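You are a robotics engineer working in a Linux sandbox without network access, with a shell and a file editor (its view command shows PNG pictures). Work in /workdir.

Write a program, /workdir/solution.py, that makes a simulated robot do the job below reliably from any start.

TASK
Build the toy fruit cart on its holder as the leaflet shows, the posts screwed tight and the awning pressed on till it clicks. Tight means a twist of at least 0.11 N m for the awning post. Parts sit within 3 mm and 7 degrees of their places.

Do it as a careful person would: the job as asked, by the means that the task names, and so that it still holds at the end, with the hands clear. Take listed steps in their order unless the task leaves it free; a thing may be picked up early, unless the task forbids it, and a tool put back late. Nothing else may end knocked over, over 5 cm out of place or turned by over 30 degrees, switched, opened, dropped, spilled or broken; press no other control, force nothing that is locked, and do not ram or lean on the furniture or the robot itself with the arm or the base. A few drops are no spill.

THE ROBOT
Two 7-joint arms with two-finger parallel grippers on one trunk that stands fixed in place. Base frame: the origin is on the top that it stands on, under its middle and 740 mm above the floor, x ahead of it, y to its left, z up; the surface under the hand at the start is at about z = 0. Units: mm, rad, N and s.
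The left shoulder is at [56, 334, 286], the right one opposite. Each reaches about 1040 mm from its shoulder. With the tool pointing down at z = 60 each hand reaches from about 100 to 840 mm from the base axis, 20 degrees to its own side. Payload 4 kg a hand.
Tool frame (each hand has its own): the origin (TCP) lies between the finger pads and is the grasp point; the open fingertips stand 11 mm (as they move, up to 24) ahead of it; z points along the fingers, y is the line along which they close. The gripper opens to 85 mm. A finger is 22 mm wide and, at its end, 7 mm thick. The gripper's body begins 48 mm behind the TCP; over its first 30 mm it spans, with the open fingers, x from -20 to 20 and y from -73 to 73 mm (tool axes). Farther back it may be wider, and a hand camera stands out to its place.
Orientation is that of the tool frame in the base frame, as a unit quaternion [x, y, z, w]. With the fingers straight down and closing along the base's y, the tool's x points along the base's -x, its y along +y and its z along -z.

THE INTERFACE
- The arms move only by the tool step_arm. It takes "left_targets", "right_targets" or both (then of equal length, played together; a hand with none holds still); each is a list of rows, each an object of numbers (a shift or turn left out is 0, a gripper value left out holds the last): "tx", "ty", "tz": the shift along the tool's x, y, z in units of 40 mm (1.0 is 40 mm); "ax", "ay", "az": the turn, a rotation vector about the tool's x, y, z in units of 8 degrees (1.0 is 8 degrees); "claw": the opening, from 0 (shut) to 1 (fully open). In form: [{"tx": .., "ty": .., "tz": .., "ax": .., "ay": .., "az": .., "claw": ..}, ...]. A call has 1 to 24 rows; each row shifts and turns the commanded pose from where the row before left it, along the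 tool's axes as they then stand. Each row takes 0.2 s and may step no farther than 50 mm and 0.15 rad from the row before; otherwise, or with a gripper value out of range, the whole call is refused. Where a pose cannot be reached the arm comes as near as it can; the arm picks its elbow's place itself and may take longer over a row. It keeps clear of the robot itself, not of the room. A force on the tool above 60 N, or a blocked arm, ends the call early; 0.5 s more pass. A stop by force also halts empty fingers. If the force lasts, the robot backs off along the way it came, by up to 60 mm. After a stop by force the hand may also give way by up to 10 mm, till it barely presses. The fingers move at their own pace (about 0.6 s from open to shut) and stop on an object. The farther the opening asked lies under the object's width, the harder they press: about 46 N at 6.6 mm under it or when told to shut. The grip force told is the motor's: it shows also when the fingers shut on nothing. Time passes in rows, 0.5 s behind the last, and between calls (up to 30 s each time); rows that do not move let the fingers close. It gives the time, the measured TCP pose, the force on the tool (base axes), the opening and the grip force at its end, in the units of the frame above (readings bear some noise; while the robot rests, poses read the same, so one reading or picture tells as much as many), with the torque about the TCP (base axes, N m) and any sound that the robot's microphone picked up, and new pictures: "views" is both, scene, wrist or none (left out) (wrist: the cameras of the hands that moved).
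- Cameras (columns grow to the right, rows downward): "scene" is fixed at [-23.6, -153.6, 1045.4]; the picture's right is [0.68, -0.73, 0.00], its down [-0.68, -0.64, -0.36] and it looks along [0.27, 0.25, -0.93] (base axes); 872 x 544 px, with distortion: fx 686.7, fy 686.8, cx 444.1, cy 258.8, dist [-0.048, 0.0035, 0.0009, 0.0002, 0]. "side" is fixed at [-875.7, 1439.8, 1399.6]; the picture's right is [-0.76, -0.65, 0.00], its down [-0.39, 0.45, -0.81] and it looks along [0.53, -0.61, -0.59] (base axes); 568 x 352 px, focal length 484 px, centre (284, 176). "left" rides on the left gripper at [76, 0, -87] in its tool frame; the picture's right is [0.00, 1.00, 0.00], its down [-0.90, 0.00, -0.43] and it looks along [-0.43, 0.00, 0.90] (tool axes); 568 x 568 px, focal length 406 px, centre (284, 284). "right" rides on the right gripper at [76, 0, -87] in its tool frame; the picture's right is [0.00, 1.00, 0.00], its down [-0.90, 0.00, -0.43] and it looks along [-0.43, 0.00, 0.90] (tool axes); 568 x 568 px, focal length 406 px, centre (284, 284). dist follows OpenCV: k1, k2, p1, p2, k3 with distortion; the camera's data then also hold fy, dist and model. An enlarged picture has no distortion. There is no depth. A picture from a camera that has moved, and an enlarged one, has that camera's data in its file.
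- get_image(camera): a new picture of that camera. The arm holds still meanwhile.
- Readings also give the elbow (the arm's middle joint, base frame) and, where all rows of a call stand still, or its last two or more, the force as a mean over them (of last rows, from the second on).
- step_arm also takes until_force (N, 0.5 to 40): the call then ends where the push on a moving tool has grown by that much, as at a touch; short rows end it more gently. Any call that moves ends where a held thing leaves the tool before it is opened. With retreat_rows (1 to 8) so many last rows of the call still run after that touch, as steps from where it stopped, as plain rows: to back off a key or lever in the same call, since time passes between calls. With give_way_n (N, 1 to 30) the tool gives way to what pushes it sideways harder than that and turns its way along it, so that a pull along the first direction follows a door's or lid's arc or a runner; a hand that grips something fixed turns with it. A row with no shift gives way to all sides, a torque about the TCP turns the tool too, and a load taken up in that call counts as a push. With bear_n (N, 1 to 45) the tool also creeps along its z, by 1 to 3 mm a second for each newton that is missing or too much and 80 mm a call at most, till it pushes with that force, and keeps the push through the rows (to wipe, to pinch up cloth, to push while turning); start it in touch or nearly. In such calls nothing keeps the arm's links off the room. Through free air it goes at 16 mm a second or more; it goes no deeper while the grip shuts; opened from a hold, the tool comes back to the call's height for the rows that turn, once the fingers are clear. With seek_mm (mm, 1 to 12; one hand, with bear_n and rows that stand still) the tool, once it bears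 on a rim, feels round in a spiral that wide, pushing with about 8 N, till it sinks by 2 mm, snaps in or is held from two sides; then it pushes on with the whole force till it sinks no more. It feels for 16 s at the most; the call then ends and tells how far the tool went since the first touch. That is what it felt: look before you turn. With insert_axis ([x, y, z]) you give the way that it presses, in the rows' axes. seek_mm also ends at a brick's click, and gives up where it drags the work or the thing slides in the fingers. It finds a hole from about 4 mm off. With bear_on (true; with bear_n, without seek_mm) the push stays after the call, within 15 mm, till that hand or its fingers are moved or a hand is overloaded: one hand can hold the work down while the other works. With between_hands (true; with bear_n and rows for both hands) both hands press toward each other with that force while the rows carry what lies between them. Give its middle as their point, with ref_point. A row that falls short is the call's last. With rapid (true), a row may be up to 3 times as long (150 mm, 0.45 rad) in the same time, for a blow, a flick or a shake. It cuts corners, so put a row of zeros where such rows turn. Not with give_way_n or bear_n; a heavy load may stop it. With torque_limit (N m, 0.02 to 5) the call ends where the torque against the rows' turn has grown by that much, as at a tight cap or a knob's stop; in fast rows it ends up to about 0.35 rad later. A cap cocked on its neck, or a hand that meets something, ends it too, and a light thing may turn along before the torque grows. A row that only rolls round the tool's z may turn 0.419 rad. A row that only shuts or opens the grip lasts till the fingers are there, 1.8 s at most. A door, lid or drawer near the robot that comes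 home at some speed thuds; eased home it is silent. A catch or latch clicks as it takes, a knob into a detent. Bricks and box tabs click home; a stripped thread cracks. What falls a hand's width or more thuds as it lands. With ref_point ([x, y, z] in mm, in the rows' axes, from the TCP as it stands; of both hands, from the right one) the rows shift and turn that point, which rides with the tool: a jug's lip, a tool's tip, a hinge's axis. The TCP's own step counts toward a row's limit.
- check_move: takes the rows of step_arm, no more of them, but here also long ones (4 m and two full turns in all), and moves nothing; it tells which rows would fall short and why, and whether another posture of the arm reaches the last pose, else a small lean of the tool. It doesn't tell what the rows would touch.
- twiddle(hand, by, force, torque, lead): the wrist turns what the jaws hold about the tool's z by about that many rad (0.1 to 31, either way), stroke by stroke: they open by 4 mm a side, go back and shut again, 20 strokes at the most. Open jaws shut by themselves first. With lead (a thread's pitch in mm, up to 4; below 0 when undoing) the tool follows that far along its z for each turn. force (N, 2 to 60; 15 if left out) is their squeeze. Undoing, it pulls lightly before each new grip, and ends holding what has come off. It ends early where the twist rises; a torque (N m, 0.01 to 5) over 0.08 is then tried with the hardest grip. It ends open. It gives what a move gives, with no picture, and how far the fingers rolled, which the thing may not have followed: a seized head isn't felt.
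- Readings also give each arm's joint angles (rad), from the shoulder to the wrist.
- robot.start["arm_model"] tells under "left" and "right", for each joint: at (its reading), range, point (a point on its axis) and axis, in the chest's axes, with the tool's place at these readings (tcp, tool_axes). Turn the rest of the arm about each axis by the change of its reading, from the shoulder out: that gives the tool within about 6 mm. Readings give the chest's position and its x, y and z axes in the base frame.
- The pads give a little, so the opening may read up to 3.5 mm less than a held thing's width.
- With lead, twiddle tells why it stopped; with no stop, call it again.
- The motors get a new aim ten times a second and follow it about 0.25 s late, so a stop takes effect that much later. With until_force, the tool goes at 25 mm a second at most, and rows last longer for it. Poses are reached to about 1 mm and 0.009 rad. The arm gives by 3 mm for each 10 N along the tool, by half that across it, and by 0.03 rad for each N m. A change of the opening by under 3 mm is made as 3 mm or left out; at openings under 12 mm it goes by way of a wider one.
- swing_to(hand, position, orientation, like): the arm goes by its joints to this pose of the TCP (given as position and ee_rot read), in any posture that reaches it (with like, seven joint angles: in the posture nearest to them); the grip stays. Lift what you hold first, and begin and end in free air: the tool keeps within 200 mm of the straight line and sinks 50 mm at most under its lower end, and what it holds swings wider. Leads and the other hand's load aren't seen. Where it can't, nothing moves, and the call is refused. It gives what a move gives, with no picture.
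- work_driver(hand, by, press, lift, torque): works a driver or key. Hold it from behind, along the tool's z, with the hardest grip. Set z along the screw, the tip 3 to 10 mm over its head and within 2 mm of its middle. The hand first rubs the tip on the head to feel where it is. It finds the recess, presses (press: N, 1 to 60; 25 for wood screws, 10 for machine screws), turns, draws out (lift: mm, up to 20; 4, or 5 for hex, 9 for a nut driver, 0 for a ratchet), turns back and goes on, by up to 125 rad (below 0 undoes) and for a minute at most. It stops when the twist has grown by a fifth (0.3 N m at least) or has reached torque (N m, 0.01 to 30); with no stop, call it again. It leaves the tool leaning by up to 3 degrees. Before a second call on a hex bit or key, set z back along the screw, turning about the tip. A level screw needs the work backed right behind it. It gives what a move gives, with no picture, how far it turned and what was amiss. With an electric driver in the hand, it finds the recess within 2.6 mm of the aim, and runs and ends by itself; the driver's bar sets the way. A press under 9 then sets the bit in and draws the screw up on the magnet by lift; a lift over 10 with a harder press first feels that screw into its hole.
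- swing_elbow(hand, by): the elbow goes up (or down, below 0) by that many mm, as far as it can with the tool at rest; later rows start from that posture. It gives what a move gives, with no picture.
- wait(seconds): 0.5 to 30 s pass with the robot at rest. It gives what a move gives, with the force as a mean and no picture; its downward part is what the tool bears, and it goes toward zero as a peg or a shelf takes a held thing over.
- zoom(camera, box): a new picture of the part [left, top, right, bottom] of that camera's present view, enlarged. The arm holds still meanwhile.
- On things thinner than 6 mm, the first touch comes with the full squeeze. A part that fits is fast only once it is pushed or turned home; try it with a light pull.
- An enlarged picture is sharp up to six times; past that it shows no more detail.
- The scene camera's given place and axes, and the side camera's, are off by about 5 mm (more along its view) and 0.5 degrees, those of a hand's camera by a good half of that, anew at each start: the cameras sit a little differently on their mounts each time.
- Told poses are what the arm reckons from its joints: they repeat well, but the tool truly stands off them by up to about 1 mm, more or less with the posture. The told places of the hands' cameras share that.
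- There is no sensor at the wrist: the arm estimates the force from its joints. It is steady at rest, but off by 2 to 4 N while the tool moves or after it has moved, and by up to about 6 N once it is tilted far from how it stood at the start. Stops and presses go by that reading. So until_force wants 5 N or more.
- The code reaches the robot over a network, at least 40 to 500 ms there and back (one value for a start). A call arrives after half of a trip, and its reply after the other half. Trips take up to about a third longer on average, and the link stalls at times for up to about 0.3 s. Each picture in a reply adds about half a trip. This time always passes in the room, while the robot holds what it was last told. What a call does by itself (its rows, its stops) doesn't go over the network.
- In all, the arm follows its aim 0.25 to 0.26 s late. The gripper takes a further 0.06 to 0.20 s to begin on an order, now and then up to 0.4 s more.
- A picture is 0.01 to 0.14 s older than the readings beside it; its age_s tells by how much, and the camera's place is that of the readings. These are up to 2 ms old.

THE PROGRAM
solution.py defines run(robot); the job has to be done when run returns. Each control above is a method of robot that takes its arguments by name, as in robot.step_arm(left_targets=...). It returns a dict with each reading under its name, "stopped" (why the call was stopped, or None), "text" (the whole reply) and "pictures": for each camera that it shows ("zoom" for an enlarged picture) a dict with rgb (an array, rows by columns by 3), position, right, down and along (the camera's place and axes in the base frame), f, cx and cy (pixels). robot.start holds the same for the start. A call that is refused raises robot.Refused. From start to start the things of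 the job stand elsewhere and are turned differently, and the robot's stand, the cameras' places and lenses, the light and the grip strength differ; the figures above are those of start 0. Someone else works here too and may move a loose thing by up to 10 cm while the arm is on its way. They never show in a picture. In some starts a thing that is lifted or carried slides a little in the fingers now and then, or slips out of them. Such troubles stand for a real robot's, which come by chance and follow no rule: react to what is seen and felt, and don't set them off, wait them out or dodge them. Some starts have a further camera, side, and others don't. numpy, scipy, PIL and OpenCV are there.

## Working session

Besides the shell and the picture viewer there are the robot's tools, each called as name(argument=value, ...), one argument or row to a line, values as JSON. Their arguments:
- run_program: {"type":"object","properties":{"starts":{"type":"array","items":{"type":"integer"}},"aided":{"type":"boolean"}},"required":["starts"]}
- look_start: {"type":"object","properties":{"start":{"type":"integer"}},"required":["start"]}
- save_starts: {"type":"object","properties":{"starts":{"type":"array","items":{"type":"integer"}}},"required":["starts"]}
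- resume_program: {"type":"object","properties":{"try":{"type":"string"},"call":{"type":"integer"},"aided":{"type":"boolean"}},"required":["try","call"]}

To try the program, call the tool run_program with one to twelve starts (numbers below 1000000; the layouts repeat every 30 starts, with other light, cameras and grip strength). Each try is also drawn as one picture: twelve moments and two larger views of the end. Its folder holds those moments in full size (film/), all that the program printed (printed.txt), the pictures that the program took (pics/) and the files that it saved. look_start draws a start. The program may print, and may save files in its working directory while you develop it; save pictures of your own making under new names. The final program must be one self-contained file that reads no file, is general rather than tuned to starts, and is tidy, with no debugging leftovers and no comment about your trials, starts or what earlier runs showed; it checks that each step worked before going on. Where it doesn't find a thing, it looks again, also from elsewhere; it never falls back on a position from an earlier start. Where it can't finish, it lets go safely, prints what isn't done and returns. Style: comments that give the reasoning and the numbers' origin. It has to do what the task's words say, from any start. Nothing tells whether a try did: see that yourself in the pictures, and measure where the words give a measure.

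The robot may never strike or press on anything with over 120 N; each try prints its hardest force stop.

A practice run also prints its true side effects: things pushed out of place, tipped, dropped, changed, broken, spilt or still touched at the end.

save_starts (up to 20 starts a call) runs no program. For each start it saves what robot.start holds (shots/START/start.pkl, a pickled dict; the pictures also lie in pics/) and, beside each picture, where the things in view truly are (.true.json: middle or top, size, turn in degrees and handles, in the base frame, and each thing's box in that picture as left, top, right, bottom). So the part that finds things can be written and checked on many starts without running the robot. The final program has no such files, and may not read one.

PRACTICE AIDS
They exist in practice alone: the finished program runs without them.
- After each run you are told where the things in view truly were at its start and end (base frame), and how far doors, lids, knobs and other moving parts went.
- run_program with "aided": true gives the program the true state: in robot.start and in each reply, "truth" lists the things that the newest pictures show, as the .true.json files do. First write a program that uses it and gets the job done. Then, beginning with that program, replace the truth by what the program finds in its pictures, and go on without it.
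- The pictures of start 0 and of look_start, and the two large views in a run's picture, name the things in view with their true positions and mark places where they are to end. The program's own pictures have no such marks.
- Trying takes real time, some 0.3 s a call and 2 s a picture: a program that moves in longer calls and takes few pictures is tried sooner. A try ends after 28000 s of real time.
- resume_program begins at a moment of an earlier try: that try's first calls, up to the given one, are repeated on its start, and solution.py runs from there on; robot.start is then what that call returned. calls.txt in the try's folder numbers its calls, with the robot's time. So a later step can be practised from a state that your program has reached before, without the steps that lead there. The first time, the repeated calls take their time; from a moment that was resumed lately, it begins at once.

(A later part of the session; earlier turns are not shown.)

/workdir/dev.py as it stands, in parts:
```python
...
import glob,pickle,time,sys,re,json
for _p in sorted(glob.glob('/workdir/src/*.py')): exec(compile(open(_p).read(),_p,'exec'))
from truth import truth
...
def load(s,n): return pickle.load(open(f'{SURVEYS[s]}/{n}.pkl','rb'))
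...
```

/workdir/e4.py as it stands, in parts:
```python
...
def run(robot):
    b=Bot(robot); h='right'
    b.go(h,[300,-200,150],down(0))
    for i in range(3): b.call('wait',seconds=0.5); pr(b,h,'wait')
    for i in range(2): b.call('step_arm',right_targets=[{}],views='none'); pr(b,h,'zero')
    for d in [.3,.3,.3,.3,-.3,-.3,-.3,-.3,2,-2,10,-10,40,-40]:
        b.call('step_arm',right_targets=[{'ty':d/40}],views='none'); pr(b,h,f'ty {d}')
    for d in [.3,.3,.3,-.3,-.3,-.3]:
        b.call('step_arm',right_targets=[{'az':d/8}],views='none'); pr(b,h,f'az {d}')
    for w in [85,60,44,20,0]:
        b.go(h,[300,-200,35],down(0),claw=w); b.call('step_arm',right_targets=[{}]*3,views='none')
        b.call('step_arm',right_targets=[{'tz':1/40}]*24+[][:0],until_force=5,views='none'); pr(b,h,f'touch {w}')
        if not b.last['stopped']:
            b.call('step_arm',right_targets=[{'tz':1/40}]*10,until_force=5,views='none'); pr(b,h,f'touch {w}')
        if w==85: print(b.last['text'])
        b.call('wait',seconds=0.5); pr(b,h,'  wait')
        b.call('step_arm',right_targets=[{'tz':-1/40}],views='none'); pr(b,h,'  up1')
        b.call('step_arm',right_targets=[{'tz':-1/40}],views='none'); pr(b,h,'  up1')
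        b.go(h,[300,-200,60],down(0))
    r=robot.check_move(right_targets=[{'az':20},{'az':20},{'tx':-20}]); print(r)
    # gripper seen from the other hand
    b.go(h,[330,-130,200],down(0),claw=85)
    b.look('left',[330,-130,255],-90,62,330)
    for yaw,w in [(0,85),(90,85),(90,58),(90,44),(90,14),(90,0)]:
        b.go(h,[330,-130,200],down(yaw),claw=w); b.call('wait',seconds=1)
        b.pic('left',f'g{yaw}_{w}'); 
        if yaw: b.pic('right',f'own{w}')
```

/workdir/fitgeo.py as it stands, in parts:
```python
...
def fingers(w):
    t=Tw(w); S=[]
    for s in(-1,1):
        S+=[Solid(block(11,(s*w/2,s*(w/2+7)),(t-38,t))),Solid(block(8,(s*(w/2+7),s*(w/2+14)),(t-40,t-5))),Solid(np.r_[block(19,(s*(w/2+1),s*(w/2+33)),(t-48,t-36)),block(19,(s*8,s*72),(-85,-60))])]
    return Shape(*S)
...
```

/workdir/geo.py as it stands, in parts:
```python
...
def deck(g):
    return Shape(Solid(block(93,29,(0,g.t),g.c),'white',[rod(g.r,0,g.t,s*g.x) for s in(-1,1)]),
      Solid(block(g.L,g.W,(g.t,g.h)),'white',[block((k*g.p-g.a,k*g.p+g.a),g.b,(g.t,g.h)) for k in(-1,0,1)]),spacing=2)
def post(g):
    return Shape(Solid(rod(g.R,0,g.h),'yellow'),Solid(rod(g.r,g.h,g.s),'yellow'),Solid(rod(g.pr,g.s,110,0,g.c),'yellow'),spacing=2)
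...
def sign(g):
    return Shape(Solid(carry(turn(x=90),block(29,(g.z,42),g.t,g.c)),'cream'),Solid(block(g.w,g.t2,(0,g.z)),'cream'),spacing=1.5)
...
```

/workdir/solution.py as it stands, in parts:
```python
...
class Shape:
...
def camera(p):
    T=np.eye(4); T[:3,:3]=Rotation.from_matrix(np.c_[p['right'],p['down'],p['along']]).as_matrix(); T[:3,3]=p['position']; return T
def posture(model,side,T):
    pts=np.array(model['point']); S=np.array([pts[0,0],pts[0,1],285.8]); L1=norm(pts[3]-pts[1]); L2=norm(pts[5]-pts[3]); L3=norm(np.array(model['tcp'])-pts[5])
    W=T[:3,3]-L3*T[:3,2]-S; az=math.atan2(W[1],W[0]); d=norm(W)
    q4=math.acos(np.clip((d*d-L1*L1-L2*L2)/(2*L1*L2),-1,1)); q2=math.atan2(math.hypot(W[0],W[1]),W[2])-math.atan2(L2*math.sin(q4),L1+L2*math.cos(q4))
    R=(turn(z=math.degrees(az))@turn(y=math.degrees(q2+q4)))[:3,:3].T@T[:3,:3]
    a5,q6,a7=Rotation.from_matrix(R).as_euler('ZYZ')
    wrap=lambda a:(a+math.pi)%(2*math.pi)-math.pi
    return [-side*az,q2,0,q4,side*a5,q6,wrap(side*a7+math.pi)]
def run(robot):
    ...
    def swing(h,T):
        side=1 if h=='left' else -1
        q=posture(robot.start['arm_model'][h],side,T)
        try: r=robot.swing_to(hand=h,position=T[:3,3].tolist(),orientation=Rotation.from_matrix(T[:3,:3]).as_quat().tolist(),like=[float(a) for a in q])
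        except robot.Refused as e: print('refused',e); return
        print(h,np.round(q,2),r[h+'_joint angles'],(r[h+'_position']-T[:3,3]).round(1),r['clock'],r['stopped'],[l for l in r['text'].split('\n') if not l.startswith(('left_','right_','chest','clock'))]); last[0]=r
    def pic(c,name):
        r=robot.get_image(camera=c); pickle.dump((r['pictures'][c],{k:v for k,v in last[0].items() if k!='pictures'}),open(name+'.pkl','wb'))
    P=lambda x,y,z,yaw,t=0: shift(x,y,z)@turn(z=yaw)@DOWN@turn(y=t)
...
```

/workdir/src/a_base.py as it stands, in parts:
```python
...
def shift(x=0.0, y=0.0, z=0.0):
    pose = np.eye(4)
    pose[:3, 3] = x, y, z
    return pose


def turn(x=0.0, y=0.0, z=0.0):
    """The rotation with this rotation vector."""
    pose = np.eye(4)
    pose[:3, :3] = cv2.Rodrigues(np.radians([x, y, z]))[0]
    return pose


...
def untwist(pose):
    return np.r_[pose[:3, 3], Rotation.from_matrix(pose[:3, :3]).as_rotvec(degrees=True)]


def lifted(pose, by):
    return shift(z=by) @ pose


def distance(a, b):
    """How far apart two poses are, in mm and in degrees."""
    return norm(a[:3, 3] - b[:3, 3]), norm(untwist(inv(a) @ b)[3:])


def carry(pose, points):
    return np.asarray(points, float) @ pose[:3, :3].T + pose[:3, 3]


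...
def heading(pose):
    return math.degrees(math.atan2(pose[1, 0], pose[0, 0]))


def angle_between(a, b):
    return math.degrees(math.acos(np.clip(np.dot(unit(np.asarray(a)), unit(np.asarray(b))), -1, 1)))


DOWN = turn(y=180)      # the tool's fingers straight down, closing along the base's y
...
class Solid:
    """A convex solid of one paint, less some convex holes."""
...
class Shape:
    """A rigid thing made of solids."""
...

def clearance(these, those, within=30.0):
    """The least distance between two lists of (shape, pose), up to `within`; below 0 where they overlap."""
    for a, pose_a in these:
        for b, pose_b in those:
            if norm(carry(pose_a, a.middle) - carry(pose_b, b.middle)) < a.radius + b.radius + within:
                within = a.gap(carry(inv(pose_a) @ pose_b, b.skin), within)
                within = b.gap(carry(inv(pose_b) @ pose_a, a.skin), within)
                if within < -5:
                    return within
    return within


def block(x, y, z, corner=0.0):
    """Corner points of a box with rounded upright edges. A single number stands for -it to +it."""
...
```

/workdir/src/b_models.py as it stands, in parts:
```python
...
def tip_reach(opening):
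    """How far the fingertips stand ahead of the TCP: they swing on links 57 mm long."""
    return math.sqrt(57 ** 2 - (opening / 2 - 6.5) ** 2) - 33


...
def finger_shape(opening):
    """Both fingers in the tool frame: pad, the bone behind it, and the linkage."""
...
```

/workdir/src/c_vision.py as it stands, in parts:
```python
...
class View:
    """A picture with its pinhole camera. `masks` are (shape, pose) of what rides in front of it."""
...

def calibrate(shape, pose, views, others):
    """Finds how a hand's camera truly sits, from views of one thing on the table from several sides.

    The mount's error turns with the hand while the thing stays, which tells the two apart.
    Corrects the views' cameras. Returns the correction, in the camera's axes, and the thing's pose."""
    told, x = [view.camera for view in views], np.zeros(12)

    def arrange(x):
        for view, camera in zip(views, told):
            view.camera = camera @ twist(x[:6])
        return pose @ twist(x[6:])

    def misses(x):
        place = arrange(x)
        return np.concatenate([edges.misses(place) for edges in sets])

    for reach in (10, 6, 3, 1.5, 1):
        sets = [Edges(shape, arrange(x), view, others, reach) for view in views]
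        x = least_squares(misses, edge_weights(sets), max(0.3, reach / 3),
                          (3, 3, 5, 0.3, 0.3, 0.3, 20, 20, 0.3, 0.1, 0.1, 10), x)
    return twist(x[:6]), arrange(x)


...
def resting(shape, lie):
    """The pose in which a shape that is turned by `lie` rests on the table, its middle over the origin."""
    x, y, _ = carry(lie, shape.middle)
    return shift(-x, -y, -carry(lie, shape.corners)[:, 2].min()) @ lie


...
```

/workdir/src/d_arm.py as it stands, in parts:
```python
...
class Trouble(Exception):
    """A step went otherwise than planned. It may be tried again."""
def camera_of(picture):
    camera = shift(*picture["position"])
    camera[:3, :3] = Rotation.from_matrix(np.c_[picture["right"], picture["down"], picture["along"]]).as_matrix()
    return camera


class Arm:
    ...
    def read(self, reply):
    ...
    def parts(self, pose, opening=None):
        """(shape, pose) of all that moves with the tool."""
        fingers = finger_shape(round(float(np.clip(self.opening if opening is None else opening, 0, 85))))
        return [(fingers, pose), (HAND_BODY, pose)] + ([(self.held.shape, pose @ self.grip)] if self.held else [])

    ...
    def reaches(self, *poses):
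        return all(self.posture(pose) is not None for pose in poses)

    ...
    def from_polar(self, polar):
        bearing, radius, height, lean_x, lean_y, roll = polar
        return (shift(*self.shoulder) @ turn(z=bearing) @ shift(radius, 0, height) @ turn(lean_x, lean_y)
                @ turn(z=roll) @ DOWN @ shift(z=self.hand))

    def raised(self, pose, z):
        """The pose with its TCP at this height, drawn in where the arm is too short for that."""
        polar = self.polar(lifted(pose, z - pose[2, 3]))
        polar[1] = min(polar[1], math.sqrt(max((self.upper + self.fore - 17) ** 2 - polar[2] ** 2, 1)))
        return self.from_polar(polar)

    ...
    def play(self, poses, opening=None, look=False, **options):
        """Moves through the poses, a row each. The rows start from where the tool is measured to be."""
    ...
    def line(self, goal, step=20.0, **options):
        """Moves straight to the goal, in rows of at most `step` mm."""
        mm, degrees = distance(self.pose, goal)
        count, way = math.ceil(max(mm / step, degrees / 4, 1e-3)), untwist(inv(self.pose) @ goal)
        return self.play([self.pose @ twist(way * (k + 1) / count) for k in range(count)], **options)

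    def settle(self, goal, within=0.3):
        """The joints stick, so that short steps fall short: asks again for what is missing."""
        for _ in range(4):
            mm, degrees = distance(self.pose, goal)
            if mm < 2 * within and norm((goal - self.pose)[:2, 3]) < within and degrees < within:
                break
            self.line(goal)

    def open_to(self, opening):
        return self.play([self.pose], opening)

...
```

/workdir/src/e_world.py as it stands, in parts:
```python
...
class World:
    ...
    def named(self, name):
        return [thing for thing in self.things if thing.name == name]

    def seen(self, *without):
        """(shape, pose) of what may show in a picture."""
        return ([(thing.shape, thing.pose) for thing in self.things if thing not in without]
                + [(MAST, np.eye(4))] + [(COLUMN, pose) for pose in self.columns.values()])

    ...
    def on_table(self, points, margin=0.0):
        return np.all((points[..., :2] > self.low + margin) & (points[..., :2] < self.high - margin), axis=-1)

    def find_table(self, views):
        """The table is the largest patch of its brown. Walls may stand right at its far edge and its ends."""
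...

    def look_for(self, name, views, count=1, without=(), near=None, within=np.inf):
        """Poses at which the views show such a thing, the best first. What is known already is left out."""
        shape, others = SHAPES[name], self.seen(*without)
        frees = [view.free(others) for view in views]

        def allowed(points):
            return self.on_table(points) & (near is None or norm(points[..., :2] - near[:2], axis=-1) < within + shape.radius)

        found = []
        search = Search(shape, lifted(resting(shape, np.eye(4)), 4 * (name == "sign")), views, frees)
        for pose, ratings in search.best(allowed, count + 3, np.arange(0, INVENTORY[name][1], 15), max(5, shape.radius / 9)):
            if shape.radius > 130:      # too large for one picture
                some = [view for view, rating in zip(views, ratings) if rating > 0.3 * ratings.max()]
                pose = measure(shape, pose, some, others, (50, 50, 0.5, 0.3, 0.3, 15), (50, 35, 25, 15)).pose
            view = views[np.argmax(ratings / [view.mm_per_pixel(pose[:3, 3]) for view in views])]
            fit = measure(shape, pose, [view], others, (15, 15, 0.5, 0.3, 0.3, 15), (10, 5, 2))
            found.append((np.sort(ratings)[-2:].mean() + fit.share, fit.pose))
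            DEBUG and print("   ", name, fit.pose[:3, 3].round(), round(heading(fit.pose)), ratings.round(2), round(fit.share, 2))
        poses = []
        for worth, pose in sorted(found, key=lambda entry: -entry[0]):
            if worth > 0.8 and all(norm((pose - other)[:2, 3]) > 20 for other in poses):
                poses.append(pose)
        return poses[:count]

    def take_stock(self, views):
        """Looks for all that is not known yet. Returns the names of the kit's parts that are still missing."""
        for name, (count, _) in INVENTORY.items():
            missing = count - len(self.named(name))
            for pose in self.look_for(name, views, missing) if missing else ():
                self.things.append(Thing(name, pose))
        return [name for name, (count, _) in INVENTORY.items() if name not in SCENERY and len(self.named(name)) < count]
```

```bash
cd /workdir && python3 - <<'E'
s=open('src/a_base.py').read()
s=s.replace('''def clearance(these''','''def joined(members):
    """One shape made of some (shape, pose)."""
    return Shape(*[Solid(carry(pose, solid.corners), solid.paint, [carry(pose, hole.corners) for hole in solid.holes])
                   for shape, pose in members for solid in shape.solids], spacing=members[0][0].spacing)


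def clearance(these''')
open('src/a_base.py','w').write(s)
E
cat > src/f_plan.py <<'E'
# ---------------------------------------------------------------- the leaflet's steps

class Step(NamedTuple):
    name: str
    place: np.ndarray   # in the cart's frame, which is that of the chassis
    entry: float        # how far above its place the part first meets the cart
    guides: tuple       # the parts that it goes into, and is aimed by
    aside: float        # how far to the side the part has to be held for these to show


ON_HOLDER = shift(z=15)
STEPS = [Step("chassis", np.eye(4), 9.5, ("holder",), 65),
         Step("wheels", shift(-50, 0, 13.8), 10, ("chassis",), 0),
         Step("wheels", shift(50, 0, 13.8), 10, ("chassis",), 0),
         Step("handle", shift(-80, 0, 4), 36.5, ("chassis",), 35),
         Step("deck", shift(z=20), 20.5, ("chassis",), 70),
         Step("post", shift(-80, 0, 24.5), 16, ("chassis", "deck"), 35),
         Step("post", shift(80, 0, 24.5), 16, ("chassis", "deck"), 35),
         Step("purple", shift(-44, 0, 24.5), 5.5, ("deck",), 55),
         Step("orange", shift(0, 0, 24.5), 5.5, ("deck",), 55),
         Step("green", shift(44, 0, 24.5), 5.5, ("deck",), 55),
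         Step("awning", shift(z=109.5), 10, ("post",), 85),
         Step("sign", shift(z=130.5), 14, ("awning",), 30)]

# Turns about the upright that leave a part as it is.
SYMMETRY = {"chassis": (0,), "handle": (0,), "post": range(0, 360, 30)}


@lru_cache(maxsize=None)
def guide_shape(names):
    """These parts of the cart as one shape in the cart's frame."""
    members = [(SHAPES[step.name], step.place) for step in STEPS if step.name in names]
    return joined(members or [(SHAPES["holder"], inv(ON_HOLDER))])


# ---------------------------------------------------------------- ways to hold the parts

class Grip(NamedTuple):
    point: tuple        # midway between the fingertips, in the part's frame
    yaw: float          # at 0 the fingers close along the part's y
    width: float
    cost: float = 0.0


def punnet_grips():
    """The fingertips stay above the wheels that flank the deck. The other two sides serve only to move it."""
    return [Grip((0, 0, 13.5), 0, 44), Grip((0, 0, 10), 90, 40, 10)]


GRIPS = {"chassis": [Grip((x, 0, 7), 0, 58, abs(x)) for x in (0, -12, 12, -30, 30)],
         "wheels": [Grip((0, 0, -6.5), 90, 12)] + [Grip((0, s * 35.7, 9), 0, 10.6, 15) for s in BOTH],
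         "handle": [Grip((-35, 0, 3.5), 0, 11)],
         "deck": [Grip((x, 0, 1.2), 0, 58, abs(x)) for x in (0, -10, 10)],
         "post": [Grip((0, 0, 72), yaw, 16) for yaw in range(0, 180, 30)],
         "purple": punnet_grips(), "orange": punnet_grips(), "green": punnet_grips(),
         "awning": [Grip((0, 0, 24), 0, 19.8)],
         "sign": [Grip((0, 0, 24), 0, 5)]}

UPRIGHT_ONLY = ("post", "awning", "sign")       # these are turned or pressed along the tool's own axis
RELEASE = 4.0                                   # mm that the fingers open to let go: the cart leaves little room


class Hold(NamedTuple):
    """One way to take a thing."""
    arm: Arm
    tool: np.ndarray    # in the thing's frame
    width: float
    lean: float
    opening: float


def holding(grip, flip, lean):
    """The tool's pose in the part's frame. A leaning pad (22 wide) is raised so that its corner goes no lower."""
    return (lifted(shift(*grip.point), 11 * abs(math.sin(math.radians(lean)))) @ turn(z=grip.yaw + flip) @ DOWN
            @ turn(y=lean) @ shift(z=-tip_reach(grip.width)))


def look_height(thing, pose, hold):
    """How far above the grasp the fingertips are 25 mm over the thing."""
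    tips = carry(pose @ hold.tool, (0, 0, tip_reach(hold.width)))[2]
    return carry(pose, thing.shape.corners)[:, 2].max() + 25 - tips


class Planner:
    """Chooses holds and paths that keep the hand clear of all that the world knows of."""

    def __init__(self, world, arms):
        self.world, self.arms = world, arms

    def room(self, arm, tool, opening, obstacles, heights):
        """The hand's least clearance at these heights above the tool's pose."""
        least = 12.0
        for height in heights:
            pose = lifted(tool, height)
            if not arm.reaches(pose):
                return -np.inf
            if carry(pose, HAND_BODY.corners)[:, 2].min() < 10:
                return -np.inf
            least = clearance([(finger_shape(round(opening)), pose), (HAND_BODY, pose)], obstacles, least)
            if least < 0:
                break
        return least

    def holds(self, thing, pose, busy):
        """All holds in reach with their costs, the cheapest first: upright, and by the arm that is out already."""
        options = []
        for arm, grip, flip, lean in product(self.arms, GRIPS[thing.name], (0, 180), (0, 8, -8, 16, -16, 24, -24, 32, -32)):
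            tool = holding(grip, flip, lean)
            angles = arm.posture(pose @ tool)
            if angles is not None:
                stretch = 40 * max(0.0, 1.0 - angles[3])
                cost = grip.cost + 1.2 * abs(lean) + stretch + 8 * (arm is not busy)
                options += [(cost + extra, Hold(arm, tool, grip.width, lean, max(grip.width + spare, 14)))
                            for spare, extra in ((14, 0), (8, 8))]
        return sorted(options, key=lambda option: option[0])

    def room_to_take(self, thing, pose, hold):
        top = look_height(thing, pose, hold)
        obstacles = self.world.obstacles(hold.arm, thing)
        own = self.room(hold.arm, pose @ hold.tool, hold.opening, [(thing.shape, pose)], (0,))
        return self.room(hold.arm, pose @ hold.tool, hold.opening, obstacles, (0, top / 2, top)) if own > 0 else own

    def goal_for(self, thing, hold, step, cart, tool=None):
        """The turn of the part on its place with which this hold can fit it, or None."""
        if hold.lean and thing.name in UPRIGHT_ONLY:
            return None
        tool, best = hold.tool if tool is None else tool, (np.inf, None)
        obstacles = self.world.obstacles(hold.arm, thing)
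        for yaw in SYMMETRY.get(thing.name, (0, 180)):
            pose = cart @ step.place @ turn(z=yaw) @ tool
            # The camera looks towards the tool's -x: the middle of the cart should lie that way.
            cost = (inv(pose) @ cart)[0, 3] + 0.05 * abs(hold.arm.polar(pose)[5] - 180)
            if cost < best[0] and self.room(hold.arm, pose, hold.width + RELEASE, obstacles, (0, step.entry, step.entry + 45)) > -0.5:
                best = cost, turn(z=yaw)
        return best[1]

    def best_hold(self, thing, pose, busy, suits):
        """The cheapest hold with room for the fingers for which suits(hold) is true, with its cost."""
        best = np.inf, None
        for cost, hold in self.holds(thing, pose, busy):
            if cost >= best[0]:
                break
            room = self.room_to_take(thing, pose, hold)
            cost += 5 * max(0.0, 7 - room)
            if room > 1 and cost < best[0] and suits(hold):
                best = cost, hold
        return best

    def route(self, arm, goal, opening):
        """The lowest way to the goal that goes up, round the arm's base and down with room to spare."""
        obstacles = self.world.obstacles(arm)

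        def room(pose):
            return clearance(arm.parts(pose, opening), obstacles, 20)

        def lowest(pose):
            return min(carry(at, shape.corners)[:, 2].min() for shape, at in arm.parts(pose, opening))

        # A load goes low, where a slip does least harm. An empty hand goes over the height of a post.
        floor = 0 if distance(arm.pose, goal)[0] < 100 else 60 if arm.held else 130
        least = max(pose[2, 3] + max(0, floor - lowest(pose)) for pose in (arm.pose, goal))
        ends = room(arm.pose) - 2, room(goal) - 2
        for margin, z in product((15, 6), np.arange(least, max(least + 1, 440), 20)):
            corners = [arm.pose, arm.raised(arm.pose, z), arm.raised(goal, z), goal]
            legs = [arm.arc(a, b) for a, b in zip(corners, corners[1:])]
            needs = min(margin, ends[0]), margin, min(margin, ends[1])
            if (arm.reaches(*legs[1]) and room(corners[1]) > margin
                    and all(room(pose) > need for leg, need in zip(legs, needs) for pose in leg)):
                # The arm lags behind its aim; a row at rest keeps it from cutting the corner.
                return [pose for leg, a, b in zip(legs, corners, corners[1:]) if max(distance(a, b)) > 0.5
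                        for pose in leg + [b]] or [goal]
        raise Trouble("no clear way for the hand")
E
cat > src/g_job.py <<'E'
# ---------------------------------------------------------------- the job

ON_TABLE = (10, 10, 0.4, 0.3, 0.3, 10)      # how far off a thing that stands on the table may be
IN_HAND = (4, 0.5, 4, 0.7, 5, 0.7)          # the pads fix a part along their closing line, but it can slide between them
ON_CART = (3, 3, 1.5, 1.5, 1.5, 3)


def over(x, y, z, yaw):
    return shift(x, y, z) @ turn(z=yaw) @ DOWN


class Job:
    def __init__(self, robot):
        self.robot = robot
        self.arms = [Arm(robot, "left"), Arm(robot, "right")]
        self.world = World(self.arms)
        self.planner = Planner(self.world, self.arms)
        self.arm = None         # the arm at work; the other one is parked
        self.cart = None        # the cart's frame, as the hand at work last saw it

    # -- getting about

    @staticmethod
    def ready_pose(arm):
        """High over the arm's half of the table; the leaflet is 265 mm tall."""
        return over(320, arm.side * 190, 380, arm.side * 90)

    def park(self):
        """Folds the arm up over its own base, out of the other's way."""
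        arm, self.arm = self.arm, None
        arm.swing(arm.from_polar((-arm.side * 12, 170, 660, 0, -60, 180)))

    def use(self, arm):
        if arm is not self.arm:
            if self.arm:
                self.travel(self.ready_pose(self.arm))
                self.park()
            arm.swing(self.ready_pose(arm))
            self.arm = arm
        if self.cart is not None and not arm.calibrated:
            self.calibrate()

    def checked(self, reply):
        """Raises Trouble if the load is gone or the move was cut short."""
        arm = self.arm
        if arm.held and arm.opening < arm.held_width - 3.5:
            name, arm.held = arm.held.name, None
            raise Trouble(f"the {name} slipped out of the fingers")
        if reply["stopped"]:
            raise Trouble(f"a move was stopped: {reply['stopped']}")
        return reply

    def travel(self, goal, opening=None, look=False):
        arm = self.arm
        widest = arm.opening if opening is None else max(opening, arm.opening)
        reply = self.checked(arm.play(self.planner.route(arm, goal, widest), opening, look))
        if distance(arm.pose, goal)[0] > 8:
            raise Trouble("the arm fell short of its goal")
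        return arm.view(reply) if look else None

    # -- finding things

    def survey(self):
        """Each hand looks ahead, outward, back and inward from above; the scene camera looks once both are parked."""
        views = []
        for arm in sorted(self.arms, key=lambda arm: abs(arm.pose[1, 3])):
            arm.line(lifted(arm.pose, 390 - arm.pose[2, 3]), 35, opening=85)
            self.arm = arm
            arm.swing(self.ready_pose(arm))
            for x, y, yaw in ((290, 200, 0), (330, 200, 90), (330, 170, 180), (380, 270, 270)):
                views.append(self.travel(over(x, arm.side * y, 380, arm.side * yaw), look=True))
            self.travel(over(320, arm.side * 190, 380, arm.side * 180))
            self.park()
        picture = self.robot.get_image(camera="scene")["pictures"]["scene"]
        views.append(View(picture, camera_of(picture)))
        self.world.find_table(views)
        missing = self.world.take_stock(views)
        if missing:
            raise Trouble("not found: " + ", ".join(missing))
        self.cart = self.world.named("holder")[0].pose @ ON_HOLDER

    def calibrate(self):
        """Looks at the holder from three sides, for the camera's true seat and the holder's handle end."""
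        arm, holder = self.arm, self.world.named("holder")[0]
        views = []
        for yaw in (90, 180, 270):
            pose = over(*holder.pose[:2, 3], 190, arm.side * yaw) @ shift(10)
            views.append(self.travel(pose, 85, look=True))
        others = self.world.seen(holder)
        arm.correction, holder.pose = calibrate(holder.shape, lifted(holder.pose, -holder.pose[2, 3]), views, others)
        arm.calibrated = True
        if not any(thing.on_cart for thing in self.world.things if thing is not holder):
            holder.pose = self.fit_twins(holder, holder.pose, views, ON_TABLE, (1.5, 1)).pose
            self.cart = holder.pose @ ON_HOLDER

    def fit_twins(self, thing, pose, views, sigma, reaches, axes=None):
        """Measures a thing, and also its near twin if it has one; returns the better fit."""
        others = self.world.seen(thing)
        fit = measure(thing.shape, pose, views, others, sigma, reaches, axes)
        if thing.name in NEAR_TWINS:
            twin = measure(thing.shape, fit.pose @ turn(z=NEAR_TWINS[thing.name]), views, others, sigma, (2, 1, 1), axes)
            return max(fit, twin, key=lambda fit: fit.score)
        return fit

    def sight(self, thing, view):
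        """Measures a loose thing where it was last known. Tells whether it is there."""
        sigma = (10, 10, 2, 2, 2, 10) if thing.name == "wheels" else ON_TABLE
        fit = self.fit_twins(thing, thing.pose, [view], sigma, (10, 6, 3, 1.5, 1))
        if fit.share > 0.5:
            thing.put(fit.pose)
        return fit.share > 0.5

    def find_again(self, thing, view=None):
        """Looks for a thing that is not where it was: in the last picture, then from higher up."""
        arm, last = self.arm, thing.middle
        poses = self.world.look_for(thing.name, [view], without=[thing], near=last, within=150) if view else []
        for z, yaw in ((280, 180), (330, 90), (330, 270)):
            if poses:
                break
            pose = self.viewpoint(last, z, yaw)
            if pose is not None:
                poses = self.world.look_for(thing.name, [self.travel(pose, 85, look=True)], without=[thing])
        if not poses:
            raise Trouble(f"the {thing.name} cannot be found")
        thing.put(poses[0])

    def viewpoint(self, spot, z, roll):
        """A pose in reach and clear of things from which the camera looks at about this spot."""
        arm = self.arm
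        for inward in (0, 0.15, 0.3, 0.5):
            x, y = spot[:2] + inward * (self.ready_pose(arm)[:2, 3] - spot[:2])
            polar = arm.polar(over(x, y, z, 0))
            polar[1], polar[5] = np.clip(polar[1], 250, 600), roll
            pose = arm.from_polar(polar)
            if self.planner.room(arm, pose, 85, self.world.obstacles(arm), (0,)) > 11:
                return pose
        return None

    def see_load(self, view):
        """Measures how the part sits in the fingers."""
        arm, thing = self.arm, self.arm.held
        fit = measure(thing.shape, thing.pose, [view], self.world.seen(thing), IN_HAND, (6, 3, 1.5, 1), arm.pose)
        if fit.share < 0.4:
            raise Trouble(f"the {thing.name} does not sit in the fingers as it should")
        arm.grip, thing.pose = inv(arm.pose) @ fit.pose, fit.pose

    def see_cart(self, view, guides):
        """Measures the cart by these of its parts. All that is on it moves along."""
        members = [thing for thing in self.world.things if thing.on_cart and thing.name in guides]
        sigma = (4, 4, 0.7, 0.4, 0.8, 2)
        fit = measure(guide_shape(guides), self.cart, [view], self.world.seen(*members), sigma, (5, 2.5, 1.2, 1))
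        if fit.share < 0.45:
            raise Trouble(f"the cart's {guides[0]} does not show as it should")
        for thing in self.world.things:
            if thing.on_cart:
                thing.pose = fit.pose @ inv(self.cart) @ thing.pose
        self.cart = fit.pose

    # -- taking and putting down

    def take(self, thing, hold):
        """Looks, grasps and lifts. Returns False if the look calls for a new plan."""
        self.use(hold.arm)
        arm, planned = hold.arm, thing.pose
        pose = lifted(planned @ hold.tool, look_height(thing, planned, hold))
        if thing.name == "sign":
            pose = pose @ shift(y=35)
        view = self.travel(pose, hold.opening, look=True)
        if not self.sight(thing, view):
            self.find_again(thing, view)
            return False
        if thing.name == "post":
            thing.pose = thing.pose @ turn(z=heading(inv(thing.pose) @ planned))
        mm, degrees = distance(planned, thing.pose)
        if mm > 15 or degrees > 12 or self.planner.room_to_take(thing, thing.pose, hold) < 1:
            return False
        tool, top = thing.pose @ hold.tool, look_height(thing, thing.pose, hold)
        self.checked(arm.line(lifted(tool, top - 17)))
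        arm.settle(lifted(tool, top - 20), 0.7)
        reply = arm.line(tool, 4, until_force=10)
        if arm.pose[2, 3] > tool[2, 3] + 2:
            arm.line(lifted(arm.pose, top))
            raise Trouble(f"the fingers met something on their way to the {thing.name}")
        arm.open_to(0)
        if not -3 < arm.opening - hold.width < 1.5:
            width = arm.opening
            arm.open_to(max(hold.opening, width + 6))
            arm.line(lifted(arm.pose, top))
            raise Trouble(f"the fingers closed to {width:.1f} mm on the {thing.name}")
        # The pads have centred it between them and squared it up.
        arm.held, arm.held_width, arm.grip = thing, arm.opening, inv(arm.pose) @ thing.pose
        arm.grip[1, 3] = inv(hold.tool)[1, 3]
        self.checked(arm.line(lifted(arm.pose, 30), 6))
        return True

    def let_go(self, spare, rise):
        arm = self.arm
        arm.held = None
        arm.open_to(max(arm.held_width + spare, 13))
        arm.line(lifted(arm.pose, 8), 4)
        return arm.view(arm.line(lifted(arm.pose, rise - 8), 15, look=True))

    def cart_zone(self):
        """The room that the finished cart takes up, down to the table."""
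        return [(Shape(Solid(block((-75, 75), 41, (-15, 60))), Solid(block((-158, 122), 29, (-15, 60)))), self.cart)]

    def free_spots(self, thing, pose):
        """Upright poses of a thing on free table, the nearest first."""
        obstacles = self.world.seen(thing) + self.world.walls + self.cart_zone()
        spots = np.array(list(product(np.arange(120, 520, 30), np.arange(-420, 421, 30), [0])))
        rest = resting(thing.shape, np.eye(4))
        for spot in sorted(spots, key=lambda spot: norm(spot[:2] - pose[:2, 3]) + 0.5 * norm(spot[:2] - self.cart[:2, 3])):
            for yaw in (0, 45, -45, 90, -90):
                place = shift(*spot) @ turn(z=heading(pose) + yaw) @ rest
                if self.world.on_table(spot, 100) and clearance([(thing.shape, place)], obstacles) > 25:
                    yield place

    def spot_for(self, thing, hold, step):
        """A free spot on which this hold can set the thing down, and from which it can then be fitted."""
        obstacles = self.world.obstacles(hold.arm, thing)
        for _, place in zip(range(60), self.free_spots(thing, thing.pose)):
            if self.planner.room(hold.arm, place @ hold.tool, hold.opening, obstacles, (0, 30, 70)) > 8:
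                if step is None or self.direct_hold(thing, place, step, hold.arm)[0] < 30:
                    return place
        return None

    def direct_hold(self, thing, pose, step, busy):
        return self.planner.best_hold(thing, pose, busy,
                                      lambda hold: self.planner.goal_for(thing, hold, step, self.cart) is not None)

    def set_down(self, place):
        arm, thing = self.arm, self.arm.held
        self.see_load(self.travel(lifted(place, 25) @ inv(arm.grip), look=True))
        self.checked(arm.line(lifted(place, 6) @ inv(arm.grip)))
        arm.line(lifted(place, -3) @ inv(arm.grip), 1.5, until_force=6)
        thing.put(lifted(thing.pose, place[2, 3] - thing.pose[2, 3]))
        rise = thing.top - arm.pose[2, 3] + 50
        self.sight(thing, self.let_go(10, rise))

    def move_aside(self, thing, step=None):
        """Moves a thing to a free spot: out of the cart's way, or to where it can be held for its step."""
        _, hold = self.planner.best_hold(thing, thing.pose, self.arm, lambda hold: True)
        place = hold and self.spot_for(thing, hold, step)
        if place is None:
            raise Trouble(f"there is no way to take the {thing.name}")
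        if self.take(thing, hold):
            self.set_down(place)

    # -- fitting

    def aim(self, step, hold):
        """Brings the part to just over its place, by one picture of both it and the cart. Returns its goal."""
        arm, thing = self.arm, self.arm.held
        spin = self.planner.goal_for(thing, hold, step, self.cart)
        if spin is None:
            raise Trouble(f"the {thing.name} cannot be fitted as it is held")
        above = lifted(self.cart @ step.place @ spin, step.entry + 25) @ inv(arm.grip)
        obstacles = self.world.obstacles(arm)
        sides = [lifted(above @ shift(y=s * step.aside), rise) for rise in (0, 25, 50) for s in BOTH]
        beside = max(sides, key=lambda pose: arm.reaches(pose) * clearance(arm.parts(pose), obstacles, 10))
        view = self.travel(beside, look=True)
        self.see_load(view)
        self.see_cart(view, step.guides)
        goal = self.cart @ step.place @ spin
        self.checked(arm.line(lifted(goal, step.entry + 25) @ inv(arm.grip), 12))
        self.see_load(arm.view(self.checked(arm.line(lifted(goal, step.entry + 8) @ inv(arm.grip), 6, look=True))))
        arm.line(lifted(goal, step.entry + 4) @ inv(arm.grip))
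        arm.settle(lifted(goal, step.entry + 3) @ inv(arm.grip))
        return goal

    def height_over(self, goal):
        return self.arm.held.pose[2, 3] - goal[2, 3]

    def lower(self, goal, force=6):
        """Lowers the part till it bears on something. Returns how far it then is above its goal."""
        self.arm.line(lifted(goal, -2.5) @ inv(self.arm.grip), 2, until_force=force)
        return self.height_over(goal)

    def insert(self, step, goal):
        arm = self.arm
        if self.lower(goal) > 1.5 and self.lower(goal, 9) > 1.5:
            raise Trouble(f"the {step.name} does not go in")

    def screw(self, step, goal):
        raise NotImplementedError

    def fit(self, step):
        for _ in range(6):
            loose = [thing for thing in self.world.named(step.name) if not thing.on_cart]
            (cost, hold), thing = min([(self.direct_hold(thing, thing.pose, step, self.arm), thing) for thing in loose],
                                      key=lambda option: option[0][0])
            if hold is None:
                self.move_aside(thing, step)
            elif self.take(thing, hold):
                goal = self.aim(step, hold)
                {"post": self.screw}.get(step.name, self.insert)(step, goal)
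                view = self.let_go(RELEASE, thing.top - self.arm.pose[2, 3] + 55)
                fit = measure(thing.shape, goal, [view], self.world.seen(thing), ON_CART, (4, 2, 1))
                thing.put(fit.pose)
                thing.on_cart = True
                print(step.name, untwist(inv(goal) @ thing.pose).round(1), round(fit.share, 2))
                return
        raise Trouble(f"the {step.name} could not be taken")

    def clear_holder(self):
        for thing in self.world.things:
            for _ in range(4):
                if thing.name in GRIPS and clearance([(thing.shape, thing.pose)], self.cart_zone()) < 4:
                    self.move_aside(thing)

    def build(self):
        self.survey()
        self.use(self.arms[0])
        self.clear_holder()
        for step in STEPS:
            self.fit(step)


def run(robot):
    Job(robot).build()
E
cat > zdev.py <<'E'
# ======== development harness
import pickle as _pk, time as _time, traceback as _tb, os as _os
np.set_printoptions(precision=2, suppress=True, linewidth=200)
_LOG=[]; _REC=[]
def log(*a):
    _LOG.append(' '.join(str(x) for x in a))
def _fmt(T): return f"[{T[0,3]:.1f} {T[1,3]:.1f} {T[2,3]:.1f} y{heading(T):.1f} t{angle_between(T[:3,2],(0,0,np.sign(T[2,2]) or 1)):.1f}]"
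class _Robot:
    def __init__(s,robot,replay=None):
        s.r=robot; s.replay=list(replay[1:]) if replay else []; s.start=replay[0][2] if replay else robot.start; s.Refused=robot.Refused
        _REC.append(('start',{},s.start)); s.t=_time.process_time()
    def __getattr__(s,name):
        def call(**k):
            cpu=_time.process_time()-s.t
            if s.replay:
                n,_,r=s.replay.pop(0)
                if n!=name: raise RuntimeError(f'replay mismatch at {len(_REC)}: {n} vs {name}')
            else: r=getattr(s.r,name)(**k)
            _REC.append((name,k,r))
            h='left' if 'left_targets' in k else 'right' if 'right_targets' in k else k.get('hand') or k.get('camera')
            o={a:b for a,b in k.items() if not a.endswith('targets') and a not in('hand','position','orientation','like') and b!='none'}
            txt=f"#{len(_REC)-1} {name} {h} n{len(k.get(str(h)+'_targets',[]))} {o or ''}"
            if f'{h}_position' in r:
                T=shift(*r[h+'_position']); T[:3,:3]=Rotation.from_quat(r[h+'_ee_rot']).as_matrix()
                extra=[l for l in r['text'].split('\n') if l.strip() and not l.startswith(('left_','right_','chest','clock','truth'))]
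                txt+=f" t={r['clock']:.0f} {_fmt(T@inv(DOWN))} w{r[h+'_gripper_width']} F{np.array(r[h+'_contact_force'])} M{np.array(r[h+'_ft_torque'])} {r['stopped'] or ''} {' | '.join(extra)[:300]}"
            log(txt+(f' cpu{cpu:.0f}' if cpu>1.5 else ''))
            s.t=_time.process_time()
            return r
        return call
_measure=measure; _FITS=[]
def measure(shape,pose,views,others,sigma,reaches,axes=None):
    f=_measure(shape,pose,views,others,sigma,reaches,axes)
    import sys
    who=sys._getframe(1).f_code.co_name
    if who!='look_for':
        n=[k for k,v in SHAPES.items() if v is shape]; A=shift(*carry(pose,shape.middle)) if axes is None else axes
        log(f"   {who} {n[0] if n else 'guide'} {_fmt(f.pose)} d{untwist(inv(A)@f.pose@inv(pose)@A)} share {f.share:.2f} score {f.score:.2f} fit{len(_FITS)}")
        _FITS.append((shape,f.pose,views,others))
    return f
def _wrap(cls,name):
    f=getattr(cls,name)
    def g(self,*a,**k):
        d=[x.name+(_fmt(x.pose) if isinstance(x,Thing) else '') if hasattr(x,'name') else f'{x.arm.name} lean{x.lean} w{x.width} o{x.opening}' if isinstance(x,Hold) else '' for x in a]
        log(f"== {name}",*d)
        try: return f(self,*a,**k)
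        except Trouble as e:
            if not getattr(e,'told',0): log('!! TROUBLE',e); e.told=1
            raise
    setattr(cls,name,g)
_stock=World.take_stock
def _take_stock(self,views):
    m=_stock(self,views); log('stock',self.low,self.high,' '.join(t.name+_fmt(t.pose) for t in self.things),'missing',m); return m
World.take_stock=_take_stock
_run=run; _print=print
def print(*a): log('PRINT',*a); (not QUIET) and _print(*a)
QUIET=False; REPLAY=None; SAVE=True
#EXPERIMENT
for _n in ('take','move_aside','set_down','aim','insert','screw','press','fit','find_again','calibrate','recover','inspect'):
    if hasattr(Job,_n): _wrap(Job,_n)
def run(robot):
    replay=None
    if REPLAY: replay=_pk.load(open(f'/workdir/runs/{REPLAY[0]}/rec.pkl','rb'))[:REPLAY[1]+1]
    try: _run(_Robot(robot,replay))
    except Exception as e:
        log(_tb.format_exc()); _print('EXC',repr(e))
    finally:
        if SAVE:
            open('log.txt','w').write('\n'.join(_LOG)+'\n'); _pk.dump(_REC,open('rec.pkl','wb'))
E
cat > build.py <<'E'
import sys,glob
src='\n\n\n'.join(open(p).read().strip('\n') for p in sorted(glob.glob('/workdir/src/*.py')))+'\n'
if sys.argv[1:]!=['final']:
    src+='\n\n'+open('/workdir/zdev.py').read().replace('#EXPERIMENT','\n'.join(open(a).read() if a.endswith('.py') else a for a in sys.argv[1:]))
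open('/workdir/solution.py','w').write(src)
E
cat > x_survey.py <<'E'
def _b(self):
    self.survey()
Job.build=_b
E
python3 build.py x_survey.py && python3 -c "
import solution as S,pickle,numpy as np
class R: start=pickle.load(open('shots/0/start.pkl','rb'))
for n in('left','right'):
    a=S.Arm(R,n); p=a.from_polar((-a.side * 12, 170, 660, 0, -60, 180)); print(p.round(2),a.posture(p)); print(a.posture(S.Job.ready_pose(a)),a.polar(S.Job.ready_pose(a)), abs(a.from_polar(a.polar(p))-p).max())
    for x, y, yaw in ((290, 200, 0), (330, 200, 90), (330, 170, 180), (380, 270, 270)): print(a.posture(S.over(x, a.side * y, 380, a.side * yaw)))
"
```

```text
[[  0.49  -0.21   0.85 488.36]
 [ -0.1   -0.98  -0.18 238.73]
 [  0.87  -0.    -0.5  790.95]
 [  0.     0.     0.     1.  ]] [ 0.21 -0.08  0.    0.78  0.    1.39  0.  ]
[ 0.49 -0.04  0.    1.67  0.    1.52  1.08] [-28.26 295.29 403.8    0.     0.   118.26] 2.220446049250313e-16
[ 0.51 -0.12  0.    1.73  0.    1.53  2.63]
[ 0.45 -0.03  0.    1.66  0.    1.52  1.12]
[ 0.53 -0.    0.    1.63  0.    1.52 -0.53]
[ 0.18  0.03  0.    1.6  -0.    1.52 -1.76]
[[   0.49    0.21    0.85  488.36]
 [   0.1    -0.98    0.18 -239.13]
 [   0.87   -0.     -0.5   790.95]
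 [   0.      0.      0.      1.  ]] [ 0.21 -0.08  0.    0.78 -0.    1.39  0.  ]
[ 0.49 -0.04  0.    1.67  0.    1.52  1.08] [ 28.33 295.48 403.8   -0.     0.   241.67] 1.1368683772161603e-13
[ 0.51 -0.12  0.    1.73  0.    1.53  2.63]
[ 0.45 -0.03  0.    1.66 -0.    1.52  1.12]
[ 0.54  0.    0.    1.62 -0.    1.52 -0.54]
[ 0.19  0.03  0.    1.6  -0.    1.52 -1.76]
```

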